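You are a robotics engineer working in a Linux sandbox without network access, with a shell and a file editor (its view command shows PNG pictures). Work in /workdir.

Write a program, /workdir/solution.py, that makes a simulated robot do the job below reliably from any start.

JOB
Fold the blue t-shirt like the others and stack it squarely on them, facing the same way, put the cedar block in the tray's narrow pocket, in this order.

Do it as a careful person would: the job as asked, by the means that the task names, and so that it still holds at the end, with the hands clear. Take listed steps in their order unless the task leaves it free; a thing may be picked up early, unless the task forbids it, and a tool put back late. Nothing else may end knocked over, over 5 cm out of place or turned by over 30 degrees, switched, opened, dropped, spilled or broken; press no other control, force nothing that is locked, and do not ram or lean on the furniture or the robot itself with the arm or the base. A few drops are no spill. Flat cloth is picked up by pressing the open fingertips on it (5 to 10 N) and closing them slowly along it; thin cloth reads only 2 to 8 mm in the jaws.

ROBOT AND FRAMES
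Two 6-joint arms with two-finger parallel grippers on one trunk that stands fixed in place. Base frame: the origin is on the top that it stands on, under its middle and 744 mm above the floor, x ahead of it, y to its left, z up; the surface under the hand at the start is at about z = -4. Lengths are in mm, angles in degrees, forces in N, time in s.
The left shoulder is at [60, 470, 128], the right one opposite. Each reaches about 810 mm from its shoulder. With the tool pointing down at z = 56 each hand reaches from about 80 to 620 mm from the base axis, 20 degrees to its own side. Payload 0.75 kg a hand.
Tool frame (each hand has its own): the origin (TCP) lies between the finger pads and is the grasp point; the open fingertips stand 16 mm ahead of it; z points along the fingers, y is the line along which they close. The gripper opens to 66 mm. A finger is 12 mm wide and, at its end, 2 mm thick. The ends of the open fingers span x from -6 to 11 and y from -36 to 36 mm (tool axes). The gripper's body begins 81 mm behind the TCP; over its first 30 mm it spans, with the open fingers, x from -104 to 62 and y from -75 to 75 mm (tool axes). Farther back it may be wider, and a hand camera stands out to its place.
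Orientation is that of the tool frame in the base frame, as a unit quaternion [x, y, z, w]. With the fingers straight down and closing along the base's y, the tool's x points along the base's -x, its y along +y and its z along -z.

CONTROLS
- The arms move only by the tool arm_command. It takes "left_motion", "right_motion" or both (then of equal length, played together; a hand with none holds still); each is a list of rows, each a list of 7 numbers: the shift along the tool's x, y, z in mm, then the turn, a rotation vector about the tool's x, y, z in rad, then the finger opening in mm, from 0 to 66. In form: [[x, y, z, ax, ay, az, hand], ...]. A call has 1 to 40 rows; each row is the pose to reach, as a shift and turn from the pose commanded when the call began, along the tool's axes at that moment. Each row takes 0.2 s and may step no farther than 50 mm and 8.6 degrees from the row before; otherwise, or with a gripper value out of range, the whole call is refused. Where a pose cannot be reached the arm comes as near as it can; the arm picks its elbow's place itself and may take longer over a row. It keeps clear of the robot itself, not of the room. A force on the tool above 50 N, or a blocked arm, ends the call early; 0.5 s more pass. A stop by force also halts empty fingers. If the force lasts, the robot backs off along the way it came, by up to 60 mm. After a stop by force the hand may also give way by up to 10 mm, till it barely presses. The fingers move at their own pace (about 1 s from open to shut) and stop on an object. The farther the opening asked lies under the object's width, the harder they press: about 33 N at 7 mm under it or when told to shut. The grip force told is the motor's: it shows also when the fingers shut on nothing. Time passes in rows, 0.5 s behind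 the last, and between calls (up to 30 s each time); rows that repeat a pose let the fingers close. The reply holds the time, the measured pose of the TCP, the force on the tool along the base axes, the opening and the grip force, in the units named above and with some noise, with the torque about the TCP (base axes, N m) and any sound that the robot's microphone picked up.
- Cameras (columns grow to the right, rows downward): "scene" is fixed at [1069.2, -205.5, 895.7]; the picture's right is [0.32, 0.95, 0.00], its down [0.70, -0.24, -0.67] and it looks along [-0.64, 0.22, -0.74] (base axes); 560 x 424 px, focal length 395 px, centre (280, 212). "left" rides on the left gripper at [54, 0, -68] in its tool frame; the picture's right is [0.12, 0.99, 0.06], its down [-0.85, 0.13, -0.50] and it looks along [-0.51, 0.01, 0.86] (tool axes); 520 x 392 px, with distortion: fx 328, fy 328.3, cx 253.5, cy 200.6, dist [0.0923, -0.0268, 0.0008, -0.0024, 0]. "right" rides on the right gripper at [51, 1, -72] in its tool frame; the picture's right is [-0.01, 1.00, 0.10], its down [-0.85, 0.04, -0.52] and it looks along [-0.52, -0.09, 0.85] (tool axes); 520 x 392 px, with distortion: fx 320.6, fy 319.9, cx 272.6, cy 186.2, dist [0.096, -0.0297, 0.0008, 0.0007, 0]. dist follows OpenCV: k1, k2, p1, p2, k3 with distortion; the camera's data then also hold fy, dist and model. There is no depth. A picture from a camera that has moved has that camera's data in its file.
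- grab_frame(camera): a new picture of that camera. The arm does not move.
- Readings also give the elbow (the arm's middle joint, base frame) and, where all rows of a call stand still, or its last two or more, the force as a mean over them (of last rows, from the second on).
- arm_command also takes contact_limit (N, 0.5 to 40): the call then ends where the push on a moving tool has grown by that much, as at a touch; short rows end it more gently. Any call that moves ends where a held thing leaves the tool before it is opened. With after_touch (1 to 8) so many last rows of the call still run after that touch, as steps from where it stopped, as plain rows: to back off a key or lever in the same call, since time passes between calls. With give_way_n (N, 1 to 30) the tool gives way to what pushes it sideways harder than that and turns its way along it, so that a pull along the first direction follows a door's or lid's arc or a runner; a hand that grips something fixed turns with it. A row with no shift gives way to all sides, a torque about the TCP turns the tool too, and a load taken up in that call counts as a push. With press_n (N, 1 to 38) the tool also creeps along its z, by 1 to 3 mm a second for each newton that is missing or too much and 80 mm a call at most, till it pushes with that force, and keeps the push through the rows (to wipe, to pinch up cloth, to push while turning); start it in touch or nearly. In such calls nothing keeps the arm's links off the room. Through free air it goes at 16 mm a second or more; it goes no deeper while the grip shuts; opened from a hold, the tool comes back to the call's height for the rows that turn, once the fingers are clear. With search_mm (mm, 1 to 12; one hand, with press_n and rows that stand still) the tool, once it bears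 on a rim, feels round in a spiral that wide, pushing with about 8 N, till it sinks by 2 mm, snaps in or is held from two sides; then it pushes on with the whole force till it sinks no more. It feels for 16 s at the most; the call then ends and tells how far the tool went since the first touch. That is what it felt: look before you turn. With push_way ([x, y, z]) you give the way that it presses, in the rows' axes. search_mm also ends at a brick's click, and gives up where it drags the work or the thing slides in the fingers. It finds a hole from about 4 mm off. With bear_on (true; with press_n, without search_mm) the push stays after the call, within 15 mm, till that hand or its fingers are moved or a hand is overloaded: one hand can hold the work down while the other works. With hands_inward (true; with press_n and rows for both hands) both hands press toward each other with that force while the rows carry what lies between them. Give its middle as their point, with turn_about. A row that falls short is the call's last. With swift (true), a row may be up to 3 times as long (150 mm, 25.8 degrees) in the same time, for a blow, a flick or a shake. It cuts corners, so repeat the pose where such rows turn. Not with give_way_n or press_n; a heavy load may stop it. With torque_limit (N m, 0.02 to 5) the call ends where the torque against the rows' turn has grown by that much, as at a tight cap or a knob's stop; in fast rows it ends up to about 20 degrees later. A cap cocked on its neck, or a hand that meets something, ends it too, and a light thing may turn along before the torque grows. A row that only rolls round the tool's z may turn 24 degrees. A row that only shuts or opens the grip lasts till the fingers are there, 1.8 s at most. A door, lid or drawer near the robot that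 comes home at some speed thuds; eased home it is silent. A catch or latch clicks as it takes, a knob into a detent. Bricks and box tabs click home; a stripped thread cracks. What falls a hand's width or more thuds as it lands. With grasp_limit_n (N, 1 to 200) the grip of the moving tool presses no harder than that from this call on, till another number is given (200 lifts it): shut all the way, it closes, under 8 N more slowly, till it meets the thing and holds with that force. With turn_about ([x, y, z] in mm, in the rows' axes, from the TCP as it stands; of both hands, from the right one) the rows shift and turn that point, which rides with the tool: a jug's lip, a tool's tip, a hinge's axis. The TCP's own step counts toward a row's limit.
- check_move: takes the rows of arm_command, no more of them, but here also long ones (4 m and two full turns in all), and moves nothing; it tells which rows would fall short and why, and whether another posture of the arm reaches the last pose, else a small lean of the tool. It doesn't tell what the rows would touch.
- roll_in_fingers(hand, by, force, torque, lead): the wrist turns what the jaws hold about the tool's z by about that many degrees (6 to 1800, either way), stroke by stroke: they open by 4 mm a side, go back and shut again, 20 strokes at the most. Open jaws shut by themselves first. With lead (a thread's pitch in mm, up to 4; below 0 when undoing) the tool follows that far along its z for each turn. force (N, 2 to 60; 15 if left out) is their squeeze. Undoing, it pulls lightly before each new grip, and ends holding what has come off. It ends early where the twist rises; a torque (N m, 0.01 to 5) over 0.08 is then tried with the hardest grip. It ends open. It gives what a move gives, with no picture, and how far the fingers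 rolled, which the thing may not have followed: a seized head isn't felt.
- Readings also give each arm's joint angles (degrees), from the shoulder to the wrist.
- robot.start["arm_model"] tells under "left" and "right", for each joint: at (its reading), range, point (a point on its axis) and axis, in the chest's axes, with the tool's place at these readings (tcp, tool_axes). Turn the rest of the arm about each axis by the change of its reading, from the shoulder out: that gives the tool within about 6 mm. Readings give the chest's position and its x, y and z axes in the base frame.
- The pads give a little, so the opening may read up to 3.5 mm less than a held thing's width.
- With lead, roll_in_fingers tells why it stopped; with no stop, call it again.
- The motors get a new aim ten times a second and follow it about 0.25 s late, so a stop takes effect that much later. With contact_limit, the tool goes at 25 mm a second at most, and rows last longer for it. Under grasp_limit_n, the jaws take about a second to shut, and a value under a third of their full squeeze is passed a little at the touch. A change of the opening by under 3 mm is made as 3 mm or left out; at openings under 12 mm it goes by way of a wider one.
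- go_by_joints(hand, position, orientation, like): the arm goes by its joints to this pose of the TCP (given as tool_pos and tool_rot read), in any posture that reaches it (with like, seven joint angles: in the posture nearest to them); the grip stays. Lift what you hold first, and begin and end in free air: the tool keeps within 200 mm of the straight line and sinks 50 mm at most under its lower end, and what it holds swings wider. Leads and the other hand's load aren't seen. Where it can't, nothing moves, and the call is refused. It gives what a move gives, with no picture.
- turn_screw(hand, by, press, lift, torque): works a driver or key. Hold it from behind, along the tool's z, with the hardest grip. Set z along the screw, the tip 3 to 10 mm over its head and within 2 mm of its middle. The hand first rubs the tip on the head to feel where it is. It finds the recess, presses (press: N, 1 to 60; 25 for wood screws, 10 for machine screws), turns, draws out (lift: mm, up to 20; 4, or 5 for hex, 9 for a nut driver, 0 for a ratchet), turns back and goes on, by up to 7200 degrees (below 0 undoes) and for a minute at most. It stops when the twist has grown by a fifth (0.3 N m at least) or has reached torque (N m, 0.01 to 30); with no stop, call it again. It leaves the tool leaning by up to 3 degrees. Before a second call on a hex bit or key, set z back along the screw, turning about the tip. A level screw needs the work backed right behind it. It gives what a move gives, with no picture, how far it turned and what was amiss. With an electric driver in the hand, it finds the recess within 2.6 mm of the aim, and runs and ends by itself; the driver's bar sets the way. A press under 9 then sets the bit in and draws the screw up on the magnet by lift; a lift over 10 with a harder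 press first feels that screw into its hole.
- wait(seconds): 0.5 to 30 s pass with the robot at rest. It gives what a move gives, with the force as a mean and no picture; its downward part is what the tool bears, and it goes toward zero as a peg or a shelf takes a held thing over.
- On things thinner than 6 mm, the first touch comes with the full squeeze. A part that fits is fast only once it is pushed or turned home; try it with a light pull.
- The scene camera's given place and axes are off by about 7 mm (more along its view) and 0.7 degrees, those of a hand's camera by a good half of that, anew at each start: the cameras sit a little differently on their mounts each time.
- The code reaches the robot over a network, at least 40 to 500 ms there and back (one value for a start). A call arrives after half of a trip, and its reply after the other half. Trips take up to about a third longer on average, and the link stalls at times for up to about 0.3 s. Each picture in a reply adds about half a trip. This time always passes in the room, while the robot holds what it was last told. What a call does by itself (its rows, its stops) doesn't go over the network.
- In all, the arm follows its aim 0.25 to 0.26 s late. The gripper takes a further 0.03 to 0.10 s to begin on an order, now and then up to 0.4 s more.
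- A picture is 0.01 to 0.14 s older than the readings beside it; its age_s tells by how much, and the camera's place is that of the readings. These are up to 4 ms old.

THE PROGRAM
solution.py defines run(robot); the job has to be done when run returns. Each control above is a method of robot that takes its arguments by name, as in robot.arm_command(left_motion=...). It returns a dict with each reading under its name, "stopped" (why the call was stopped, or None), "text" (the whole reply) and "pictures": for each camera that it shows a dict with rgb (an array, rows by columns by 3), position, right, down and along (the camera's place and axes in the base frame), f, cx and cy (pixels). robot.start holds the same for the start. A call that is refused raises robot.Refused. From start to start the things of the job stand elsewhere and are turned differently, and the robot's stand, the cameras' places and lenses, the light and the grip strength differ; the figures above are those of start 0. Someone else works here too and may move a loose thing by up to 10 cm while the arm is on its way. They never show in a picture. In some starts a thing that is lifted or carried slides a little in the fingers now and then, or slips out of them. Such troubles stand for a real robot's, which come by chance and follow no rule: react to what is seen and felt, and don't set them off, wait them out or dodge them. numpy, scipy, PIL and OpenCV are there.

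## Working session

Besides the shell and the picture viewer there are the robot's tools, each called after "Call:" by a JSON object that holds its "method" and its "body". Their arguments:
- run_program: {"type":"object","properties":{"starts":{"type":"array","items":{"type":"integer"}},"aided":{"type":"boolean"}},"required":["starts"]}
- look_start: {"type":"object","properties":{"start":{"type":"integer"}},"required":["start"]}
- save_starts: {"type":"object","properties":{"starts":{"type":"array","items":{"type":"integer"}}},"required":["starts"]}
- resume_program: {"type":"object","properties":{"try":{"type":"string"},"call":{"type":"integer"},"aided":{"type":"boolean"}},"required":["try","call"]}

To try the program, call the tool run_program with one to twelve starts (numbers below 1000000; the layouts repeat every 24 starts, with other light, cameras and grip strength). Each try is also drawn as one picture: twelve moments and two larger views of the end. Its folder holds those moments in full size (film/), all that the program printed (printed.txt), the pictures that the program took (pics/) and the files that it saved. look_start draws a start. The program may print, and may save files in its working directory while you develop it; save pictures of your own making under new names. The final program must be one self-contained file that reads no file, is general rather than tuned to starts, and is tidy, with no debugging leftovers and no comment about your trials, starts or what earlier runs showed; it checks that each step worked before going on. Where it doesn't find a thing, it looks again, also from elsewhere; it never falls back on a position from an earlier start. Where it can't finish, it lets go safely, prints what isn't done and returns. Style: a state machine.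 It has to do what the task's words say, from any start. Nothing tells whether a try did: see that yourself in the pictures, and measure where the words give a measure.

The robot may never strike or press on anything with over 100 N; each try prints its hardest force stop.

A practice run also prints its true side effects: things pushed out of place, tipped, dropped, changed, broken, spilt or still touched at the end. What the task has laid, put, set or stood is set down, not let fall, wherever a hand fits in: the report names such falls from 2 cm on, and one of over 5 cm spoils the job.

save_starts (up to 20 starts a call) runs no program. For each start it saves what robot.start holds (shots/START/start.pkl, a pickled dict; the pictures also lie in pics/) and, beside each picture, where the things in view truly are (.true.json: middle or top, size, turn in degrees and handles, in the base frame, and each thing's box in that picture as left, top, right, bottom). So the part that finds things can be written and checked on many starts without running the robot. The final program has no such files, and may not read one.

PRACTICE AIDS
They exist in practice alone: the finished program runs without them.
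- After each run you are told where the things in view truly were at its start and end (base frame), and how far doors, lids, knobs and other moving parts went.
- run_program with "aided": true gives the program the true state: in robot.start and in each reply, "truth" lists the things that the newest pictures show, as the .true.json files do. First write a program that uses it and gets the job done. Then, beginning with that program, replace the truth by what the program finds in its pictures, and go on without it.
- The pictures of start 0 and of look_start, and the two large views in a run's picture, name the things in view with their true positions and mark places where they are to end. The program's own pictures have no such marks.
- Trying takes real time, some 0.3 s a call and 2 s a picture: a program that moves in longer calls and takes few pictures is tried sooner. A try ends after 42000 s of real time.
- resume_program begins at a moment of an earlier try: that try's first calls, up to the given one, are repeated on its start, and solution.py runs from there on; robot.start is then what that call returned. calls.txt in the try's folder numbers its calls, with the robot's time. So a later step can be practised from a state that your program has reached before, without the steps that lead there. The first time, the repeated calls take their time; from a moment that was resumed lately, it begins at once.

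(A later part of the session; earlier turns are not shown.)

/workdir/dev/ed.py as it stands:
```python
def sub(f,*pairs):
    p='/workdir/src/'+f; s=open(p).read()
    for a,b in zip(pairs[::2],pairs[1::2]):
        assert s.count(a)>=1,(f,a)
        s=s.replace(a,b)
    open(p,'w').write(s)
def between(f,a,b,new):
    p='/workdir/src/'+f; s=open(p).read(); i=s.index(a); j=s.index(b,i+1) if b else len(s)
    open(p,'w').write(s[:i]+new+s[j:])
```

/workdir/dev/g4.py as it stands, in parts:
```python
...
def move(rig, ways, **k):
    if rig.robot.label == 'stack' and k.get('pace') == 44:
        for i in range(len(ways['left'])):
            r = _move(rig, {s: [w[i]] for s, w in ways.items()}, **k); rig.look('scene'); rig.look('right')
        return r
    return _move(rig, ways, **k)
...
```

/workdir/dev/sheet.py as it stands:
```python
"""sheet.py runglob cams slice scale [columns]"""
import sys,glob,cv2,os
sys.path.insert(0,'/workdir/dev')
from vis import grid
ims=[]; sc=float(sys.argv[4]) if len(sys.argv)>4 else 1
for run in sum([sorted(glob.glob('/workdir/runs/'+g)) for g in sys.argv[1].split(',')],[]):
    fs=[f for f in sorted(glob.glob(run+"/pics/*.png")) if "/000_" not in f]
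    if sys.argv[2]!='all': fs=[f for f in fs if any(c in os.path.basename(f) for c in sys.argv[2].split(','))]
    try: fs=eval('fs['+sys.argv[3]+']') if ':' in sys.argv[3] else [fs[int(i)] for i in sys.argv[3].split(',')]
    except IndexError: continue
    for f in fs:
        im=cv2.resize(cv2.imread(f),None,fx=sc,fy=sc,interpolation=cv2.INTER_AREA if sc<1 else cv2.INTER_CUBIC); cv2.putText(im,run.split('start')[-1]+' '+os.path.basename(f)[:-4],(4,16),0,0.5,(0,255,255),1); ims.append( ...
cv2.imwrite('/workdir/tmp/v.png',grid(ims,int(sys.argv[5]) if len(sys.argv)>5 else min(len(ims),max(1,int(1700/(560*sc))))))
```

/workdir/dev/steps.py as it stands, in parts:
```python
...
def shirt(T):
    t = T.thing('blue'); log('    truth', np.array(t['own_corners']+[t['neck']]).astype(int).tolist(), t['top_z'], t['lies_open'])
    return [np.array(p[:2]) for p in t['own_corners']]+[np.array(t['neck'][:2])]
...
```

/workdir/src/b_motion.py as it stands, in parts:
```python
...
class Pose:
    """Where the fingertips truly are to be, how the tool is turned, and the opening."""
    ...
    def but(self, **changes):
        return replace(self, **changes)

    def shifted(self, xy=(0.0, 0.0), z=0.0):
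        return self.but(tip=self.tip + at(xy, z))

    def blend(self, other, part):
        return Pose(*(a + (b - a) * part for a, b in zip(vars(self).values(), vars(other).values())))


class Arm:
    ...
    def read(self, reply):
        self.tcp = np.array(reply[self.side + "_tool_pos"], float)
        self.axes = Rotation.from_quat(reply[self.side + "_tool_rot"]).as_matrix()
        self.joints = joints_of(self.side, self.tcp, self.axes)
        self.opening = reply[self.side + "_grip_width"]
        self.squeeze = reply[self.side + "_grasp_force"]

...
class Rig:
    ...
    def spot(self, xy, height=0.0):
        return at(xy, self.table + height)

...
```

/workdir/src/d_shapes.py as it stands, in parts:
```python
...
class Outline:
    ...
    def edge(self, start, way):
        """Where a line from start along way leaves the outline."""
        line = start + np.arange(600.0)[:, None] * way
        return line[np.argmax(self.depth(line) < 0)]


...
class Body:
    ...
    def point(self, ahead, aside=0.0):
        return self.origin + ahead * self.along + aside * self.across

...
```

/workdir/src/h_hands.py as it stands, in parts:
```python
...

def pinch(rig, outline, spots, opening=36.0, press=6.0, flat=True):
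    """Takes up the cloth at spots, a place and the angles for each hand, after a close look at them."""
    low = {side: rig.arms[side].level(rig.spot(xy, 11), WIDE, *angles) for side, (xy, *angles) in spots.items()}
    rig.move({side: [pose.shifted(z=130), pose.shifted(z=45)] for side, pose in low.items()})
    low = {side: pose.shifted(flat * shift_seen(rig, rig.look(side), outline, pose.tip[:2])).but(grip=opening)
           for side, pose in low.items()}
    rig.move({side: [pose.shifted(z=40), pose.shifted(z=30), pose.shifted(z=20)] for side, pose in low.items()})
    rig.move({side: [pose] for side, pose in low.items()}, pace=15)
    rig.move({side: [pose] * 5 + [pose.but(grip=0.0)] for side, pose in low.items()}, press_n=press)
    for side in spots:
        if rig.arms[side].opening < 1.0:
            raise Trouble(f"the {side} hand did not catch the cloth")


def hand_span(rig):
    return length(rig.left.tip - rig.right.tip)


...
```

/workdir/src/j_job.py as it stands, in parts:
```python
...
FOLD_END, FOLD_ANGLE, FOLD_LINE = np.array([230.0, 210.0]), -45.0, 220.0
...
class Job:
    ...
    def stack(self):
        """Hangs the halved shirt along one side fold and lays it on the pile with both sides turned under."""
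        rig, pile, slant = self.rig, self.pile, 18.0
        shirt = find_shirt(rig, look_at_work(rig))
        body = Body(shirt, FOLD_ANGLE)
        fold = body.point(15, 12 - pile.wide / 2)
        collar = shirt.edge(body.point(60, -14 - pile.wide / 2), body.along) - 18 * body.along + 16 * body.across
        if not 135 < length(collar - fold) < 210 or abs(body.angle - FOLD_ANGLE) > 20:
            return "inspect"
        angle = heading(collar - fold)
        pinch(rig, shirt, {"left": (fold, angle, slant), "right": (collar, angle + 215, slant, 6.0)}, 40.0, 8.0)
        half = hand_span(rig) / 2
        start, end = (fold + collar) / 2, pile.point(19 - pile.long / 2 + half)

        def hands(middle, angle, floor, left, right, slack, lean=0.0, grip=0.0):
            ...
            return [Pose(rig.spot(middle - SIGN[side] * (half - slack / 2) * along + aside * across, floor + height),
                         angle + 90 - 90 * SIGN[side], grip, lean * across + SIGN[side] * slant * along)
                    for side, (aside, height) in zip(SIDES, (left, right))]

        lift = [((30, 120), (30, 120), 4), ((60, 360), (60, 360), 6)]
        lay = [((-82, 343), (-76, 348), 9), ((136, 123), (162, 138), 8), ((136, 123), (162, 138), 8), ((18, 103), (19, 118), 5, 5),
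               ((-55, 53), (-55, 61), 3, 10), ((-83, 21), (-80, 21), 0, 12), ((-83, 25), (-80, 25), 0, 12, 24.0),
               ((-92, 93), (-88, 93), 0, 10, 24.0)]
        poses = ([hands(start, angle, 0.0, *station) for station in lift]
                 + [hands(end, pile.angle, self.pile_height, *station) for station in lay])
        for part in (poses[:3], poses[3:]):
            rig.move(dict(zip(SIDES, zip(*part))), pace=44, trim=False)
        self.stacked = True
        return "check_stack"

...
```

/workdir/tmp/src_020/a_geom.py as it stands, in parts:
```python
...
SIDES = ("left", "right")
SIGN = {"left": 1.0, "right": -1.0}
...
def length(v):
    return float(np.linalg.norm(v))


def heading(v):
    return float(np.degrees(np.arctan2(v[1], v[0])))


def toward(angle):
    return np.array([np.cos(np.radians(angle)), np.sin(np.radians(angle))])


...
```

View /workdir/tmp/v.png

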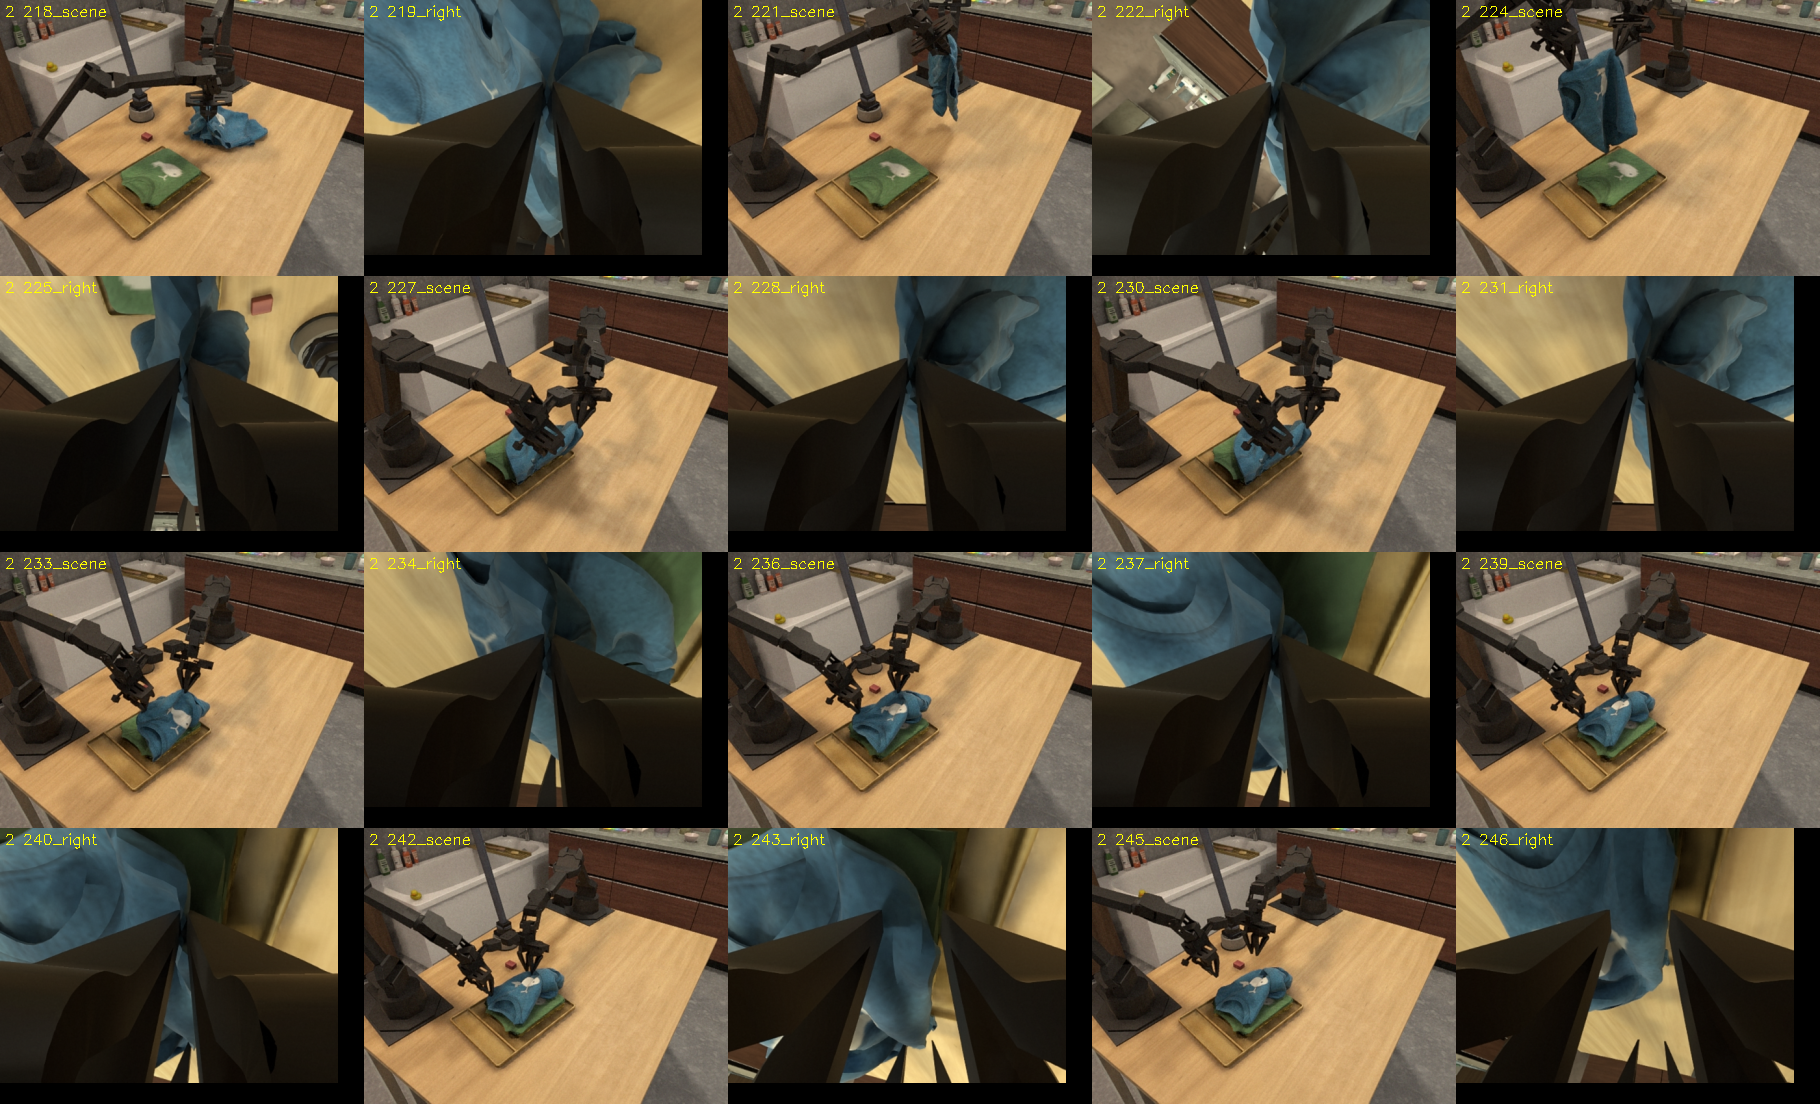

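```bash
cd /workdir && sed -n 1,36p runs/029_start2/dev.txt | cut -c1-170; python3 dev/sheet.py 029_start2 scene,right 3:11 1.0 4
```

```text
== gauge 170
== stack 170
[171] stack rows=10 t=241.5 real=2   
    l [198.4 361.8 286.7] d=[-1.6  1.8  0.5] yaw=-90 lean=[0. 0.] F=[2.2, -1.4, 3.1] w=65.5 g=0.1
    r [197.5 -58.4 285.8] d=[-2.5  1.6 -0.5] yaw=90 lean=[0. 0.] F=[-2.8, -7.7, -5.9] w=66.1 g=0.1
[174] stack rows=6 t=243.4 real=5   
    l [397.7 239.5 286. ] d=[-2.3 -0.5 -0.3] yaw=-90 lean=[0. 0.] F=[-5.3, 3.3, -4.5] w=65.5 g=0.0
    r [ 201.5 -179.2  287.1] d=[1.5 0.8 0.8] yaw=90 lean=[0. 0.] F=[1.9, 4.7, 3.1] w=66.1 g=0.0
[177] stack rows=5 t=245.2 real=7   
    l [462.5 358.3 287.9] d=[ 2.5 -1.7  1.6] yaw=-90 lean=[0. 0.] F=[-7.6, 1.7, -5.1] w=65.5 g=0.0
    r [ 400.3 -183.1  286. ] d=[ 0.3 -3.1 -0.2] yaw=90 lean=[1. 1.] F=[-6.7, -5.2, -5.9] w=66.1 g=0.1
    ~ find_shirt (761, '[-1° w131 wav20 l340 chest294 [137.5  26.4]]', '[-44° w321 wav6 l221 chest0 [236.2 204.7]]')
[180] stack rows=14 t=249.2 real=12   
    l [192.6 140.2  50.7] d=[-0.3  1.8 -1.6] yaw=-48 lean=[ 12. -13.] F=[1.2, -0.1, 1.7] w=65.5 g=0.1
    r [303.3  20.9  52.2] d=[ 0.8  2.3 -0. ] yaw=167 lean=[-16.  10.] F=[1.6, 1.4, 1.6] w=66.1 g=0.0
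    ~ shift_seen [0. 0.]
    ~ shift_seen [0. 0.]
[183] stack rows=3 t=250.6 real=14   
    l [193.8 139.1  26.9] d=[ 0.9  0.7 -0.3] yaw=-48 lean=[ 12. -13.] F=[1.1, 0.0, 2.2] w=39.7 g=0.0
    r [301.9  19.5  28.5] d=[-0.6  0.8  1.2] yaw=167 lean=[-16.  10.] F=[1.2, 2.4, 2.3] w=40.0 g=0.0
[184] stack rows=2 t=251.6 real=20   
    l [192.9 137.9   7.4] d=[-0.  -0.4  0.1] yaw=-48 lean=[ 12. -13.] F=[1.0, -0.4, 3.4] w=39.7 g=0.0
    r [301.7  19.1   7. ] d=[-0.8  0.5 -0.2] yaw=167 lean=[-16.  10.] F=[1.0, 1.1, 1.3] w=40.0 g=0.1
[185] stack rows=6 t=258.1 real=92 {'press_n': 8.0}  
    l [194.5 132.3   1.6] d=[ 1.5 -6.  -5.7] yaw=-48 lean=[ 12. -13.] F=[-0.5, 2.5, 9.8] w=3.5 g=32.8
    r [301.8  22.9   1.6] d=[-0.7  4.3 -5.7] yaw=167 lean=[-16.  10.] F=[3.1, 1.2, 9.8] w=4.1 g=7.6
[186] stack rows=5 t=259.7 real=107   
    l [218.6 152.  116.8] d=[-0.9 -1.8  0.5] yaw=-48 lean=[ 12. -13.] F=[0.2, -1.1, -3.3] w=3.5 g=33.3
    r [320.8  42.4 110.1] d=[ 0.6 -1.3 -6.1] yaw=132 lean=[-11.  16.] F=[-0.6, -0.4, -3.8] w=3.5 g=5.3
[189] stack rows=6 t=261.8 real=125   
    l [240.4 171.7 355.7] d=[-1.9 -1.6 -0.6] yaw=-48 lean=[ 12. -13.] F=[-2.3, 3.2, -4.5] w=3.5 g=33.1
    r [342.   64.3 351.8] d=[ 0.3 -0.3 -4.4] yaw=132 lean=[ 7. 50.] F=[0.5, 0.8, -3.3] w=3.2 g=4.7
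[192] stack rows=9 t=264.3 real=145   
    l [ 263.  -118.7  376.3] d=[ 0.1 -1.3 -1. ] yaw=-92 lean=[ 12. -55.] F=[-3.2, 7.5, -6.8] w=3.2 g=33.0
    r [ 263.  -264.5  380.3] d=[ 0.  -2.7 -1.9] yaw=88 lean=[ 1. 18.] F=[3.3, 2.9, 4.5] w=2.9 g=3.1
[195] stack rows=8 t=266.6 real=173   
```

View /workdir/tmp/v.png

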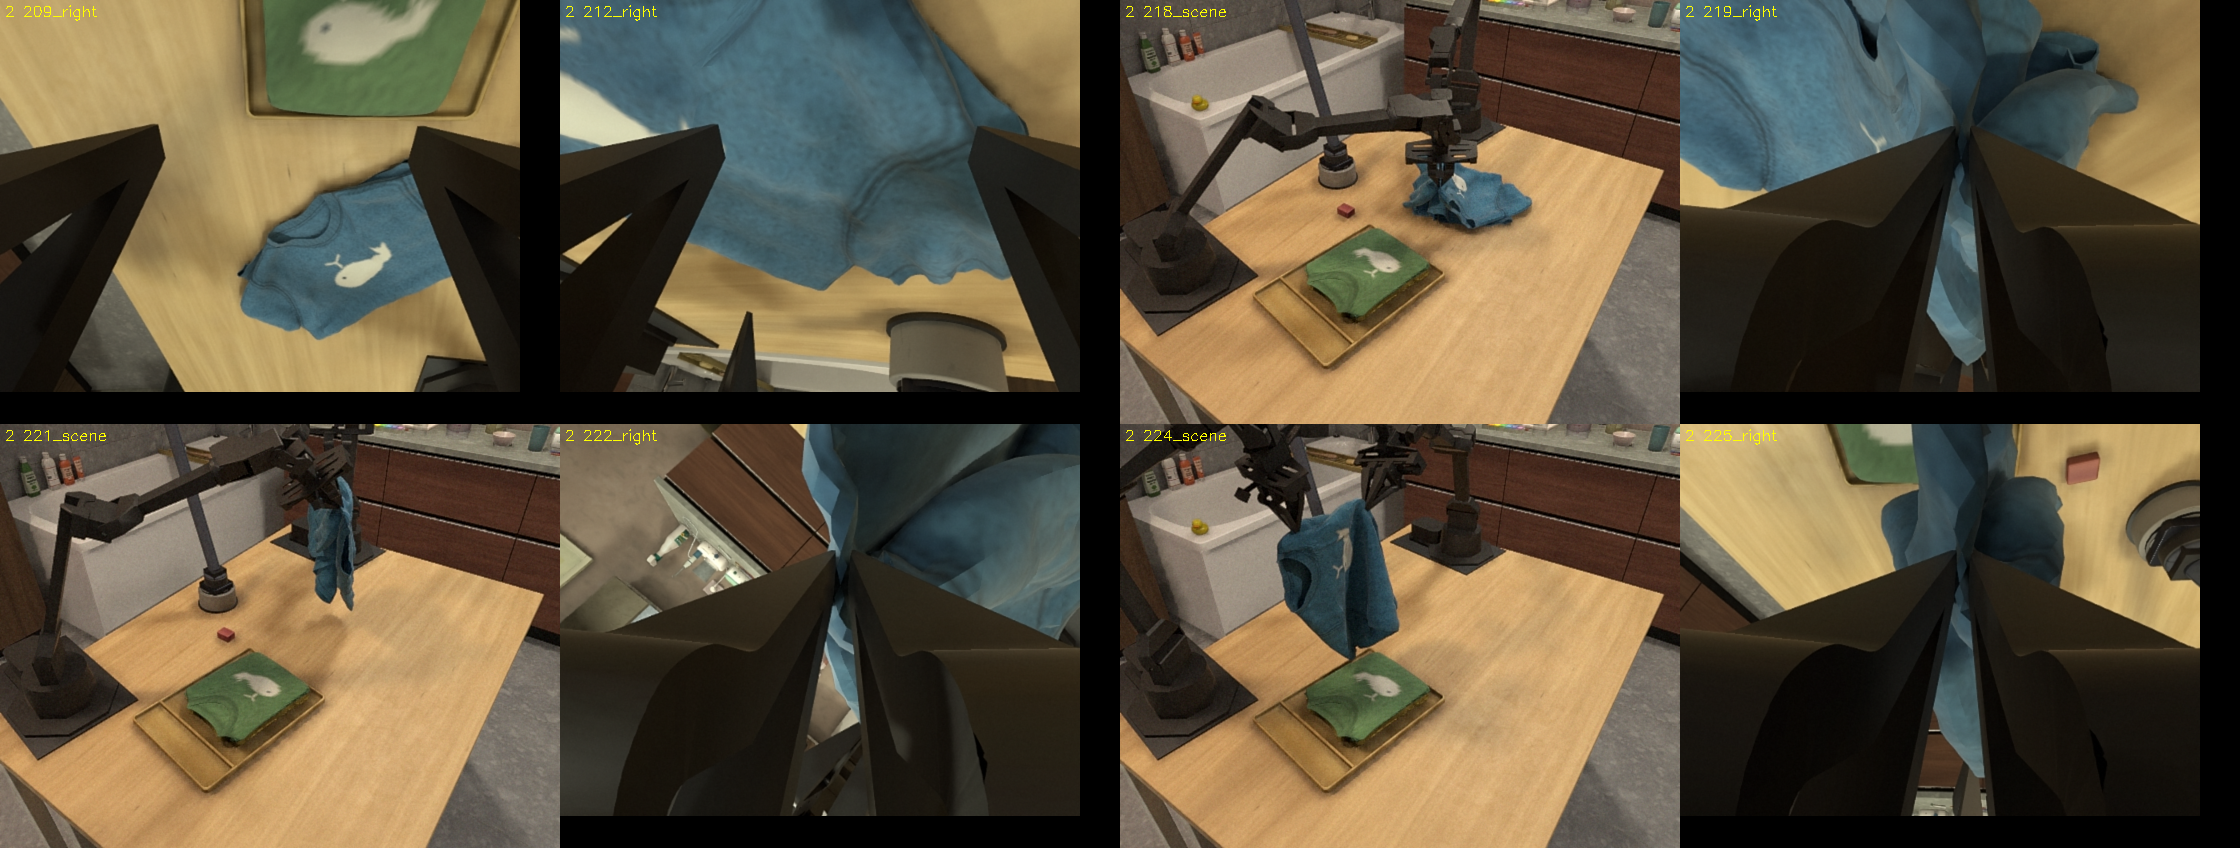

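```bash
cd /workdir && cat > dev/grips.py <<'E'
import sys,glob,re
for g in sys.argv[1:]:
  for run in sorted(glob.glob('/workdir/runs/'+g)):
    try: L=open(run+'/dev.txt').read().split('\n')
    except: continue
    calls=[]
    for l in L:
        m=re.match(r'\[(\d+)\] (\S+) rows=(\d+) t=([\d.]+)(.*)',l)
        if m: calls.append([m.group(2),'press' in l,{},float(m.group(4))])
        m=re.match(r'\s+([lr]) \[.*w=([\d.-]+) g=([\d.-]+)',l)
        if m and calls: calls[-1][2][m.group(1)]=(float(m.group(2)),float(m.group(3)))
    out=[]
    for i,c in enumerate(calls):
        if c[1]:
            s=c[0][:4]+' %.1fs'%(c[3]-calls[i-1][3])
            for k,(w,f) in c[2].items():
                s+=' %s%.1f/%.0f'%(k,w,f)
                n=calls[i+1][2].get(k) if i+1<len(calls) else None
                if n and n[0]<10: s+='>%.1f/%.0f'%n
            out.append(s)
    print(run.split('/')[-1],' | '.join(out))
E
python3 dev/grips.py '02[0-9]_*'
```

```text
020_start10 draw 2.3s l4.7/30 | spre 3.2s l2.9/31 r3.6/27 | lay_ 2.4s l2.3/30 r2.9/30
020_start11 draw 2.3s l0.0/22 | draw 6.7s l7.8/6 | spre 3.3s l3.3/28 r4.4/28 | lay_ 2.8s l2.6/28 r2.6/28 | spre 3.6s l3.7/28 r3.0/26 | lay_ 2.6s l2.6/28 r3.7/28 | spre 6.6s l6.7/5 r4.4/6 | lay_ 2.7s l2.2/28 r2.6/28
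020_start14 draw 6.7s l7.6/5 | spre 6.7s l5.2/4 r3.9/32 | lay_ 2.5s l2.2/32 r2.5/32 | spre 6.7s l6.2/5 r7.4/4 | lay_ 2.3s l3.2/32 r3.4/32 | spre 6.6s l7.3/4 r6.6/4 | lay_ 6.6s l2.2/32 r4.3/6 | halv 6.6s l4.1/4 r7.6/4 | stac 3.2s l4.8/32>4.3/32 r4.8/32>4.3/32
020_start18 draw 2.4s l4.0/31 | spre 6.6s l2.9/31 r6.5/5 | lay_ 2.5s l2.2/32 r2.9/31 | halv 6.7s l5.4/3 r7.2/4 | stac 3.2s l4.0/30>4.0/31 r4.0/31>3.2/31
020_start21 draw 6.7s l6.2/8 | spre 2.4s l3.2/26 r4.2/26 | lay_ 2.6s l2.9/25 r3.0/26 | halv 6.8s l3.6/8 r7.0/4 | stac 6.8s l3.9/26>3.8/26 r4.0/8>3.6/6
020_start23 draw 2.4s l4.2/33 | spre 3.2s l3.0/33 r4.2/33 | lay_ 2.4s l3.0/34 r3.0/32 | halv 6.5s l4.8/8 r6.3/3 | spre 6.6s l4.2/5 r0.0/5 | spre 2.2s l3.3/33 r1.8/33
020_start24 draw 6.6s l6.2/4 | spre 6.5s l3.2/33 r5.5/4 | lay_ 2.4s l2.5/33 r3.2/33 | halv 2.6s l3.2/33 r3.5/33 | stac 2.9s l4.0/33>3.5/32 r4.0/33>3.8/33
020_start4 draw 2.2s l4.4/33 | spre 6.6s l3.1/33 r6.5/7 | lay_ 2.2s l2.3/34 r3.4/33 | halv 6.6s l4.4/4 r2.9/29 | stac 2.2s l2.3/33>2.1/33 r4.4/33>3.9/33
020_start5 draw 2.6s l4.8/20 | spre 7.0s l3.4/21 r6.4/3 | lay_ 2.8s l2.2/21 r2.8/21 | spre 6.9s l7.0/13>6.2/11 r5.3/4>0.0/16
020_start6 draw 2.5s l4.1/31 | spre 3.0s l3.0/31 r4.1/31 | lay_ 2.6s l2.4/31 r2.6/31 | halv 6.8s l3.7/20 r7.2/5 | spre 2.4s l3.2/31 r4.1/31 | spre 6.8s l3.4/31 r5.8/4
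020_start7 draw 6.6s l5.6/7 | spre 6.6s l3.2/33 r4.8/10 | lay_ 2.5s l3.6/33 r2.4/33 | halv 6.6s l6.0/5 r6.0/4 | stac 6.6s l3.6/33>3.2/33 r3.6/11>3.2/10
020_start8 draw 2.2s l4.7/33 | spre 6.6s l3.2/33 r6.8/4 | lay_ 2.4s l2.5/33 r2.5/33 | halv 6.6s l7.9/4 r6.1/4 | spre 6.6s l7.2/6 r2.9/16 | spre 2.6s l0.0/26 r2.5/33
021_start7 stac 6.7s l3.6/33 r3.6/11>3.6/11
022_start7 stac 1.6s l40.0/0 r40.0/0 | stac 1.3s l26.4/0 r28.4/0 | stac 2.0s l17.2/0 r16.8/2 | stac 1.1s l13.2/0 r11.6/2 | stac 2.1s l39.6/0 r39.6/0 | stac 1.3s l27.2/2 r26.4/2 | stac 1.0s l17.6/2 r17.2/2 | stac 1.3s l11.6/3>8.4/4 r12.0/2>8.0/4 | stac 1.0s l8.4/4 r8.0/4 | stac 1.6s l39.6/0 r40.0/0 | stac 1.3s l27.6/1 r28.0/0 | stac 1.7s l18.0/1 r16.4/2 | stac 1.7s l12.0/2>9.6/1 r12.0/2>8.8/4 | stac 1.3s l9.6/1 r8.8/4
023_start7 stac 6.7s l4.0/33>4.0/33 r4.0/10>4.4/7 | stac 5.7s l4.0/33>4.0/33 r4.4/7>4.0/14 | stac 6.2s l4.0/33>4.0/33 r4.0/14>4.0/33 | stac 3.5s l4.0/33>4.0/33 r4.0/33>4.4/33 | stac 3.2s l4.0/33>3.6/33 r4.4/33>4.0/33
024_start7 stac 6.7s l4.0/33>3.6/33 r4.0/9>3.6/7
025_start7 stac 1.6s l40.0/0>4.4/19 r40.0/0>4.0/10 | stac 1.5s l4.4/19>4.0/34 r4.0/10>3.6/10
026_start7 stac 1.6s l40.0/0>4.8/13 r39.6/0>4.8/19 | stac 1.5s l4.8/13>4.0/34 r4.8/19>4.0/33
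027_start7 stac 1.6s l40.0/0>4.0/20 r40.4/1>4.0/33 | stac 2.3s l4.0/20>3.6/33 r4.0/33>4.0/33
028_start0 draw 3.2s l4.3/34 | spre 6.6s l2.8/33 r5.0/8 | lay_ 2.4s l3.1/33 r2.8/33 | halv 6.6s l4.7/4 r3.1/33 | spre 2.6s l3.4/33 r3.4/27 | spre 2.8s l2.8/23 r3.7/34 | lay_ 2.7s l1.9/33 r2.8/33 | lay_ 2.2s l2.2/33 r3.1/33 | lay_ 2.2s l2.5/33 r3.1/33 | lay_ 2.4s l3.1/34 r3.1/33 | halv 6.6s l6.5/14 r3.1/6
028_start1 draw 6.6s l6.5/4 | spre 2.7s l3.2/29 r5.8/22 | lay_ 2.4s l2.8/29 r2.5/29 | halv 6.6s l2.2/12 r3.5/19 | spre 2.2s l4.5/28 r2.8/29 | spre 2.4s l3.5/29 r2.8/29 | lay_ 6.6s l2.2/29 r5.2/4 | lay_ 2.5s l2.0/29 r3.5/29 | lay_ 2.2s l2.2/30 r3.2/29 | lay_ 2.6s l2.2/29 r3.5/29
028_start10 draw 2.1s l4.2/30 | spre 6.5s l3.1/30 r7.5/4 | lay_ 2.7s l2.5/30 r3.0/30 | halv 2.2s l3.2/30 r3.4/29 | stac 6.5s l4.4/7>3.6/5 r3.8/30>3.6/30
028_start11 draw 2.5s l0.0/22 | draw 6.6s l7.0/4 | spre 2.9s l3.3/28 r4.1/28 | lay_ 2.5s l2.6/28 r2.6/28 | halv 6.7s l5.5/4 r5.9/6 | spre 6.6s l7.8/5 r7.0/4 | spre 6.7s l4.1/28 r3.3/9 | lay_ 2.3s l2.2/28 r3.3/28 | lay_ 2.5s l3.3/28 r3.3/28 | lay_ 2.3s l3.3/28 r3.3/28 | lay_ 2.5s l3.3/28 r3.3/28
028_start2 draw 2.4s l4.1/33 | spre 4.3s l3.2/33 r3.5/33 | lay_ 2.6s l2.6/33 r2.6/33 | halv 6.6s l4.6/6 r5.5/4 | stac 6.5s l3.8/11>3.5/10 r4.1/34>4.1/33
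028_start21 draw 6.8s l6.1/8 | spre 3.2s l3.2/26 r4.0/26 | lay_ 2.4s l3.2/26 r3.6/26 | halv 6.8s l3.0/26 r3.8/8 | stac 6.8s l4.3/8>4.0/7 r4.3/26>4.2/26
028_start23 draw 2.2s l4.2/33 | spre 3.6s l3.0/29 r3.9/33 | lay_ 2.4s l3.0/33 r2.4/33 | halv 6.6s l4.2/7 r7.8/4 | spre 6.6s l3.0/33 r2.7/14 | spre 6.6s l1.8/33 r3.0/6 | lay_ 2.5s l2.7/33 r3.3/33 | halv 6.7s l6.6/4 r6.0/4 | stac 3.0s l4.8/33>4.8/34 r4.2/32>4.2/33
028_start3 draw 2.3s l5.1/23 | spre 2.4s l3.2/23 r6.0/23 | lay_ 2.4s l2.5/23 r3.0/23 | halv 6.6s l3.7/24 r3.2/11 | stac 6.7s l3.0/5>2.5/4 r3.9/23>3.9/23
028_start5 draw 2.5s l4.2/21 | spre 7.0s l3.4/21 r7.0/3 | lay_ 2.6s l2.5/21 r2.8/21 | halv 2.6s l3.6/20 r3.6/21 | spre 7.0s l3.1/21 r3.4/9 | spre 2.5s l2.8/21 r2.8/21
028_start6 draw 2.4s l4.2/31 | spre 6.8s l6.2/4 r3.4/31 | lay_ 2.7s l2.4/31 r2.6/30 | halv 6.8s l7.5/3 r8.1/4 | spre 6.8s l3.2/31 r4.1/6 | spre 6.8s l3.3/31 r5.6/3 | lay_ 2.6s l2.6/32 r2.4/30 | halv 6.8s l4.3/4 r7.7/4
028_start7 draw 2.8s l4.4/33 | spre 2.6s l3.2/33 r4.0/33 | lay_ 2.5s l2.4/33 r2.8/33 | halv 3.1s l2.4/18 r3.2/33 | stac 3.2s l4.0/33>3.6/34 r4.4/21>4.4/21
028_start8 draw 2.2s l4.7/33 | spre 6.6s l3.6/30 r6.5/6 | lay_ 2.2s l2.5/33 r2.5/33 | halv 6.7s l3.6/26 r5.4/5 | spre 6.6s l7.9/5 r5.8/5 | spre 2.2s l3.6/34 r2.2/33
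029_start2 stac 6.5s l3.5/33>3.5/33 r4.1/8>3.5/5
```

```bash
cd /workdir && ls; ls dev; cat dev/build.py dev/probe.py dev/g3.py dev/short.py; cat dev/quality.py; cat src/d_shapes.py
```

```text
dev
pics
runs
shots
solution.py
src
start0
tmp
ba.py
ba2.py
bodies.py
build.py
core.py
crops.py
e1.py
e2.py
e3.py
e4.py
e5.py
e6.py
e7.py
e8.py
ed.py
fake.py
flow.sh
g1.py
g2.py
g3.py
g4.py
grips.py
harness.py
kin.py
lib0.py
nocloth.py
piles.py
pinches.py
probe.py
quality.py
sheet.py
short.py
show.sh
stacks.py
steps.py
tops.py
vis.py
x1.py
x2.py
x3.py
x4.py
x5.py
x6.py
x7.py
#!/usr/bin/env python3
"""build.py experiment [run mark]"""
import sys,glob,pickle,base64,os
os.chdir('/workdir')
if not os.path.exists('tmp/starts.pkl'):
    pickle.dump({round(float(pickle.load(open(f,'rb'))['pictures']['scene']['position'][0]),1):int(f.split('/')[1]) for f in glob.glob('shots/*/start.pkl')},open('tmp/starts.pkl','wb'))
out=''.join(open(f).read() for f in sorted(glob.glob('src/[a-y]_*.py')))+open('dev/harness.py').read()
out+=f"STARTS = {pickle.load(open('tmp/starts.pkl','rb'))}\n"
if len(sys.argv)>2:
    run=glob.glob('runs/'+sys.argv[2])[0]; m=pickle.load(open(run+'/log.pkl','rb'))['marks'][sys.argv[3]]
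    out+=f"RESUME = pickle.loads(base64.b64decode({base64.b64encode(pickle.dumps(m))!r}))\n"; print('resume',run,m['n'])
else: out+="RESUME = None\n"
for e in sys.argv[1].split(','): out+=open(f'dev/{e}.py').read()
open('solution.py','w').write(out); compile(out,'solution.py','exec')
def spy(name, show=lambda r: r):
    f = globals()[name]
    def g(*a, **k):
        try: r = f(*a, **k)
        except Trouble as e: log('    ~', name, 'TROUBLE', e); raise
        log('    ~', name, show(r)); return r
    globals()[name] = g
Box.__repr__ = lambda b: f'Box({b.middle} {b.angle:.1f}° {b.long:.0f}x{b.wide:.0f})'
def _bodies(o): return int(o.area/100), *[f'[{b.angle:.0f}° w{b.width:.0f} wav{b.waviness:.0f} l{b.long:.0f} chest{length(np.subtract(*b.sides(FOLD_LINE).values())):.0f} {b.origin}]' for b in (Body(o, 0), Body(o, -45))]
for _n in ('calibrate', 'shift_seen', 'find_block', 'block_near', 'block_in', 'fit_tray', 'crowding'): spy(_n)
spy('folded_shirt', lambda r: r[:2]); spy('find_shirt', _bodies)
def _state(name):
    f = getattr(Job, name)
    def g(self):
        T = self.rig.robot
        T.mark(name, **{k: (dict(vars(v)) if isinstance(v, Box) else (v.grid.low, v.grid.cell, np.packbits(v.mask), v.mask.shape) if isinstance(v, Outline) else set(v) if isinstance(v, set) else v) for k, v in vars(self).items() if k != 'rig'})
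        try: return f(self)
        except (Trouble, T.Refused) as e: log('!! TROUBLE', name, e); raise
        finally: T.save()
    setattr(Job, name, g)
def run(robot):
    T = Tap(robot); job = Job(T); T.attach(job.rig)
    if RESUME:
        for k, v in RESUME['extra'].items():
            if isinstance(v, dict): v = Box(**v)
            elif isinstance(v, tuple): v = Outline(Grid(v[0], v[0]+(np.array(v[3])-.5)*v[1], v[1]), np.unpackbits(v[2])[:np.prod(v[3])].reshape(v[3]) > 0)
            setattr(job, k, v)
        Job.gauge = lambda s: RESUME['name']
    for n in Job.TRIES: _state(n)
    try: job.run(); T.mark('end')
    except Exception as e: log(traceback.format_exc()); print(repr(e))
    finally: T.save()
_pinch = pinch
def pinch(rig, outline, spots, *a, **k):
    _pinch(rig, outline, spots, *a, **k)
    if rig.robot.label == 'stack':
        rig.look('right'); rig.move({s: [rig.arms[s].pose.shifted(z=60)] for s in spots}, trim=False); rig.look('right'); rig.look('scene')
Job.return_tray = lambda s: 'done'
from core import *
A=[]
for run in runs(sys.argv[1]):
    L=pickle.load(open(run+'/log.pkl','rb'))
    K=[k for k in L['marks'] if k.startswith('check_stack')]
    if not K: continue
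    m=L['marks'][K[-1]]; P=Box(**m['extra']['pile'])
    T={t['name']:t for v in L['views'] if m['n']<v['n']<m['n']+10 for t in v['truth'] or []}
    if not T: continue
    b,g=T['blue whale t-shirt'],T['folded green t-shirt']; P=replace(P,middle=np.array(g['centre'][:2]))
    loc=lambda p:np.round(P.local(np.array(p)[...,:2])).astype(int)
    c=loc(b['corners']); c=c[np.argsort(np.arctan2(c[:,1],c[:,0]))]
    W=[f"{rep['right_grip_width']}" for n,lab,kw,rep in L['calls'] if lab=='stack' and rep['right_grip_width']<10]
    print(run.split('/')[-1].replace('start',''),' '.join(f'({x:4},{y:4})' for x,y in c),'mid',loc(b['centre']),'neck',loc(b['neck']),'thick',b['top_z']-g['top_z'],'hem',loc(b['own_corners'])[:2,0],*W)
    if loc(b['own_corners'])[:2,0].min()>20: A.append(np.r_[c.ravel(),loc(b['centre']),loc(b['neck']),b['top_z']-g['top_z']])
print(np.mean(A,0).round(),'\n',np.std(A,0).round())
# ---------------------------------------------------------------- outlines on the table

class Outline:
    """The footprint of a thing on a grid, with its rim as evenly spaced points, anticlockwise."""

    def __init__(self, grid, mask):
        self.grid, self.mask = grid, mask
        self.points = grid.xy[mask]
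        self.middle = self.points.mean(0)
        self.area = len(self.points) * grid.cell**2
        rim = max(cv2.findContours(mask.astype(np.uint8), cv2.RETR_EXTERNAL, cv2.CHAIN_APPROX_NONE)[0], key=len)
        rim = ndimage.gaussian_filter1d(grid.place(rim[:, 0, ::-1]), 1.5, axis=0, mode="wrap")
        run = np.r_[0, np.cumsum(np.linalg.norm(np.diff(rim, axis=0), axis=1))]
        self.rim = np.stack([np.interp(np.arange(run[-1]), run, c) for c in rim.T], 1)
        self.depths = (ndimage.distance_transform_edt(mask) - ndimage.distance_transform_edt(~mask)) * grid.cell

    def depth(self, xy):
        """How far inside the outline points lie."""
        return self.grid.sample(self.depths, np.atleast_2d(xy))

    def farthest(self, angle):
        return self.rim[np.argmax(self.rim @ toward(angle))]

    def inward(self, corner):
        """The direction that leads from a corner into the thing."""
        return unit(self.points[np.linalg.norm(self.points - corner, axis=1) < 35].mean(0) - corner)

    def edge(self, start, way):
        """Where a line from start along way leaves the outline."""
        line = start + np.arange(600.0)[:, None] * way
        return line[np.argmax(self.depth(line) < 0)]


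def largest_part(mask):
    labels, count = ndimage.label(mask)
    if not count:
        return mask
    return ndimage.binary_fill_holes(labels == 1 + np.bincount(labels.ravel())[1:].argmax())


def dyed(view, dye):
    """The pixels of the blue or of the green shirt, without its print."""
    colour, bright = tint(view.rgb)
    red, blue = np.moveaxis(colour, 2, 0)
    alike = {"blue": blue - red - 0.22, "green": np.minimum(view.arm.wood[0] - red - 0.25, -blue - 0.4 * red - 0.27)}[dye]
    alike[view.arm.hidden | (bright < 0.1 * np.percentile(bright, 85))] = -9.0
    score = ndimage.minimum_filter(alike, 5)
    best = np.percentile(score, 99.3)
    own = np.median(colour[score > best - 0.1], axis=0)
    return grown(shrunk((best > 0) & (alike > -0.04) & (np.linalg.norm(colour - own, axis=2) < 0.2), 1), 1)


def shirt_votes(view):
    """+1 on the blue shirt, -1 on the table, 0 on all else."""
    colour, bright = tint(view.rgb)
    cloth, hidden = dyed(view, "blue"), view.arm.hidden
    if not cloth.any():
        return np.zeros_like(bright)
    own = np.median(colour[cloth], axis=0) - view.arm.wood
    share = (colour - view.arm.wood) @ own / (own @ own)
    cloth |= grown(cloth, 3) & (share > 0.5)
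    table = (share < 0.22) & (bright > 0.1 * np.percentile(bright, 85))
    return np.where(hidden, 0.0, np.where(cloth, 1.0, -1.0 * table))


def outline_from(views, votes, z, name):
    """What some view votes for and none against, on the plane at height z."""
    grid = Grid((0, -780), (820, 780), 1.5)
    votes = np.array([view.from_above(grid, z, own)[0] for view, own in zip(views, votes)])
    mask = largest_part(grown(shrunk(grown((votes.max(0) > 0.3) & (votes.min(0) > -0.6), 2), 3), 1))
    if mask.sum() * grid.cell**2 < 9000:
        raise Trouble(f"the {name} is not in sight")
    return Outline(grid, mask)


def find_shirt(rig, views):
    return outline_from(views, map(shirt_votes, views), rig.table + 4.0, "blue shirt")


def shift_seen(rig, view, outline, xy):
    """How far a close view shows the shirt round xy to lie from its outline."""
    grid, reach = Grid(xy - 75, xy + 75, 1.5), 12
    votes = view.from_above(grid, rig.table + 4.0, shirt_votes(view))[0]
    votes = (votes * np.exp(-((grid.xy - xy)**2).sum(2) / (2 * 28.0**2)))[reach:-reach, reach:-reach]
    expected = np.clip(outline.depth(grid.xy) / 2.0, -1, 1)
    fit = cv2.matchTemplate(expected, votes.astype(np.float32), cv2.TM_CCORR) / (np.abs(votes).sum() + 1.0)
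    shifts = (reach - np.moveaxis(np.indices(fit.shape), 0, -1)) * grid.cell
    best = np.unravel_index((fit - 0.003 * np.linalg.norm(shifts, axis=2)).argmax(), fit.shape)
    if fit[best] < 0.5:
        raise Trouble("the shirt does not lie where it was seen")
    return shifts[best]


class Body:
    """The shirt's own axes, from the straight edge (hem or fold) that lies opposite the heading."""

    def __init__(self, outline, angle):
        self.outline = outline
        angles = angle + np.arange(-30, 30.1, 0.5)
        ahead = outline.rim @ toward(angles)
        nearness = np.exp(-np.abs(ahead - np.percentile(ahead, 5, axis=0)) / 12.0)
        self.angle = angle = angles[nearness.sum(0).argmax()]
        self.along, self.across = toward(angle), toward(angle + 90)
        band = outline.rim[outline.rim @ self.along < np.percentile(outline.rim @ self.along, 5) + 22]
        self.corners = {side: band[np.argmax(band @ toward(angle + 140 * SIGN[side]))] for side in SIDES}
        self.width = length(self.corners["left"] - self.corners["right"])
        self.origin = (self.corners["left"] + self.corners["right"]) / 2
        ends = [outline.edge(self.point(60, aside), -self.along) for aside in np.linspace(-0.35, 0.35, 9) * self.width]
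        offsets = (ends - self.origin) @ self.along
        self.origin, self.waviness = self.point(offsets.mean()), np.ptp(offsets)
        self.long = ((outline.rim - self.origin) @ self.along).max()

    def point(self, ahead, aside=0.0):
        return self.origin + ahead * self.along + aside * self.across

    def sides(self, ahead):
        """Both side edges, that far from the straight edge."""
        return {side: self.outline.edge(self.point(ahead), SIGN[side] * self.across) for side in SIDES}
```

```bash
cd /workdir && cp -r src tmp/src_029 && cat dev/ed.py && cd dev && python3 - <<'E'
from ed import *
sub('h_hands.py','''def pinch(rig, outline, spots, opening=36.0, press=6.0, flat=True):
    """Takes up the cloth at spots, a place and the angles for each hand, after a close look at them."""''','''def pinch(rig, outline, spots, opening=36.0, press=6.0, flat=True, sweeps=None):
    """Takes up the cloth at spots (a place and angles for each hand); the hands shift by sweeps as they shut."""''',
'''    rig.move({side: [pose] * 5 + [pose.but(grip=0.0)] for side, pose in low.items()}, press_n=press)
''','''    shut = {side: [pose.blend(pose.shifted(sweeps[side]).but(grip=0.0), part) for part in (0.25, 0.5, 0.7, 1.0)]
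            if sweeps else [pose.but(grip=0.0)] for side, pose in low.items()}
    rig.move({side: [pose] * 5 + shut[side] for side, pose in low.items()}, press_n=press)
''')
between('j_job.py','        collar = shirt.edge(','        poses = (','''        collar = shirt.edge(body.point(60, 2 - pile.wide / 2), body.along) - 30 * body.along
        if not 125 < length(collar - fold) < 200 or abs(body.angle - FOLD_ANGLE) > 20:
            return "inspect"
        angle = heading(collar - fold)
        sweep = -16 * toward(angle)
        pinch(rig, shirt, {"left": (fold, angle, slant), "right": (collar - sweep, angle + 90, 0.0, -7.0)}, 42.0, 7.0,
              sweeps={"left": 0 * sweep, "right": sweep})
        half = hand_span(rig) / 2
        start, end = (fold + collar) / 2, pile.point(19 - pile.long / 2 + half)

        def hands(middle, angle, floor, left, right, slack, lean=0.0, grip=0.0):
            along, across = toward(angle), toward(angle + 90)
            return [Pose(rig.spot(middle - SIGN[side] * (half - slack / 2) * along + aside * across, floor + height),
                         angle + 45 - 45 * SIGN[side], grip, lean * across + SIGN[side] * slant * along)
                    for side, (aside, height) in zip(SIDES, (left, right))]

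        lift = [((30, 120), (30, 130), 4), ((60, 360), (60, 370), 4)]
        lay = [((-82, 343), (-76, 358), 6), ((136, 123), (162, 148), 6), ((136, 123), (162, 148), 6), ((18, 103), (19, 128), 4, 5),
               ((-55, 53), (-55, 68), 2, 10), ((-83, 21), (-80, 23), 0, 12), ((-83, 25), (-80, 25), 0, 12, 24.0),
               ((-92, 93), (-88, 93), 0, 10, 24.0)]
''')
E
cd .. && sed -n '/def stack/,/def check_stack/p' src/j_job.py && python3 dev/build.py g4,g3,short,probe 028_start2 stack
```

```text
def sub(f,*pairs):
    p='/workdir/src/'+f; s=open(p).read()
    for a,b in zip(pairs[::2],pairs[1::2]):
        assert s.count(a)>=1,(f,a)
        s=s.replace(a,b)
    open(p,'w').write(s)
def between(f,a,b,new):
    p='/workdir/src/'+f; s=open(p).read(); i=s.index(a); j=s.index(b,i+1) if b else len(s)
    open(p,'w').write(s[:i]+new+s[j:])
    def stack(self):
        """Hangs the halved shirt along one side fold and lays it on the pile with both sides turned under."""
        rig, pile, slant = self.rig, self.pile, 18.0
        shirt = find_shirt(rig, look_at_work(rig))
        body = Body(shirt, FOLD_ANGLE)
        fold = body.point(15, 12 - pile.wide / 2)
        collar = shirt.edge(body.point(60, 2 - pile.wide / 2), body.along) - 30 * body.along
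        if not 125 < length(collar - fold) < 200 or abs(body.angle - FOLD_ANGLE) > 20:
            return "inspect"
        angle = heading(collar - fold)
        sweep = -16 * toward(angle)
        pinch(rig, shirt, {"left": (fold, angle, slant), "right": (collar - sweep, angle + 90, 0.0, -7.0)}, 42.0, 7.0,
              sweeps={"left": 0 * sweep, "right": sweep})
        half = hand_span(rig) / 2
        start, end = (fold + collar) / 2, pile.point(19 - pile.long / 2 + half)

        def hands(middle, angle, floor, left, right, slack, lean=0.0, grip=0.0):
            along, across = toward(angle), toward(angle + 90)
            return [Pose(rig.spot(middle - SIGN[side] * (half - slack / 2) * along + aside * across, floor + height),
                         angle + 45 - 45 * SIGN[side], grip, lean * across + SIGN[side] * slant * along)
                    for side, (aside, height) in zip(SIDES, (left, right))]

        lift = [((30, 120), (30, 130), 4), ((60, 360), (60, 370), 4)]
        lay = [((-82, 343), (-76, 358), 6), ((136, 123), (162, 148), 6), ((136, 123), (162, 148), 6), ((18, 103), (19, 128), 4, 5),
               ((-55, 53), (-55, 68), 2, 10), ((-83, 21), (-80, 23), 0, 12), ((-83, 25), (-80, 25), 0, 12, 24.0),
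               ((-92, 93), (-88, 93), 0, 10, 24.0)]
        poses = ([hands(start, angle, 0.0, *station) for station in lift]
                 + [hands(end, pile.angle, self.pile_height, *station) for station in lay])
        for part in (poses[:3], poses[3:]):
            rig.move(dict(zip(SIDES, zip(*part))), pace=44, trim=False)
        self.stacked = True
        return "check_stack"

    def check_stack(self):
resume runs/028_start2 170
```

Call:
{"method": "resume_program", "body": {"try": "028_start2", "call": 170, "aided": true}}

```text
start 2: the program ran to its end; ended at 283 s after 58 calls; force stops 0; side effects: linen tray was pushed out of place; picture: runs/030_start2/film.png
truly, at the start (base frame, mm): blue whale t-shirt middle [549.0, 512.0, 26.0], its own corners (two of the hem, then the upper outer ends) [[520.0, 495.0, 4.0], [546.0, 493.0, -3.0], [621.0, 436.0, -4.0], [507.0, 606.0, -3.0]], the middle of its top edge [590.0, 535.0, -3.0], 21% lying open; cedar block middle [386.0, 394.0, 5.0], turned 167.0 degrees; tray's narrow pocket top [393.0, -342.0, 0.0], turned 98.0 degrees
truly, at the end (base frame, mm): blue whale t-shirt middle [341.0, -209.0, 54.0], its own corners (two of the hem, then the upper outer ends) [[381.0, -307.0, 41.0], [258.0, -297.0, 41.0], [342.0, -260.0, 49.0], [324.0, -246.0, 40.0]], the middle of its top edge [334.0, -317.0, 42.0], 29% lying open; cedar block middle [138.0, -91.0, 5.0], turned -173.0 degrees; tray's narrow pocket top [332.0, -374.0, 0.0], turned 179.0 degrees; folded green t-shirt middle [341.0, -214.0, 29.0]; folded yellow t-shirt middle [339.0, -212.0, 10.0]; bamboo wardrobe tray middle [335.0, -249.0, 3.0], turned 179.0 degrees
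Not done: the cedar block is not in the tray's narrow pocket; the tray is not back in its place
```

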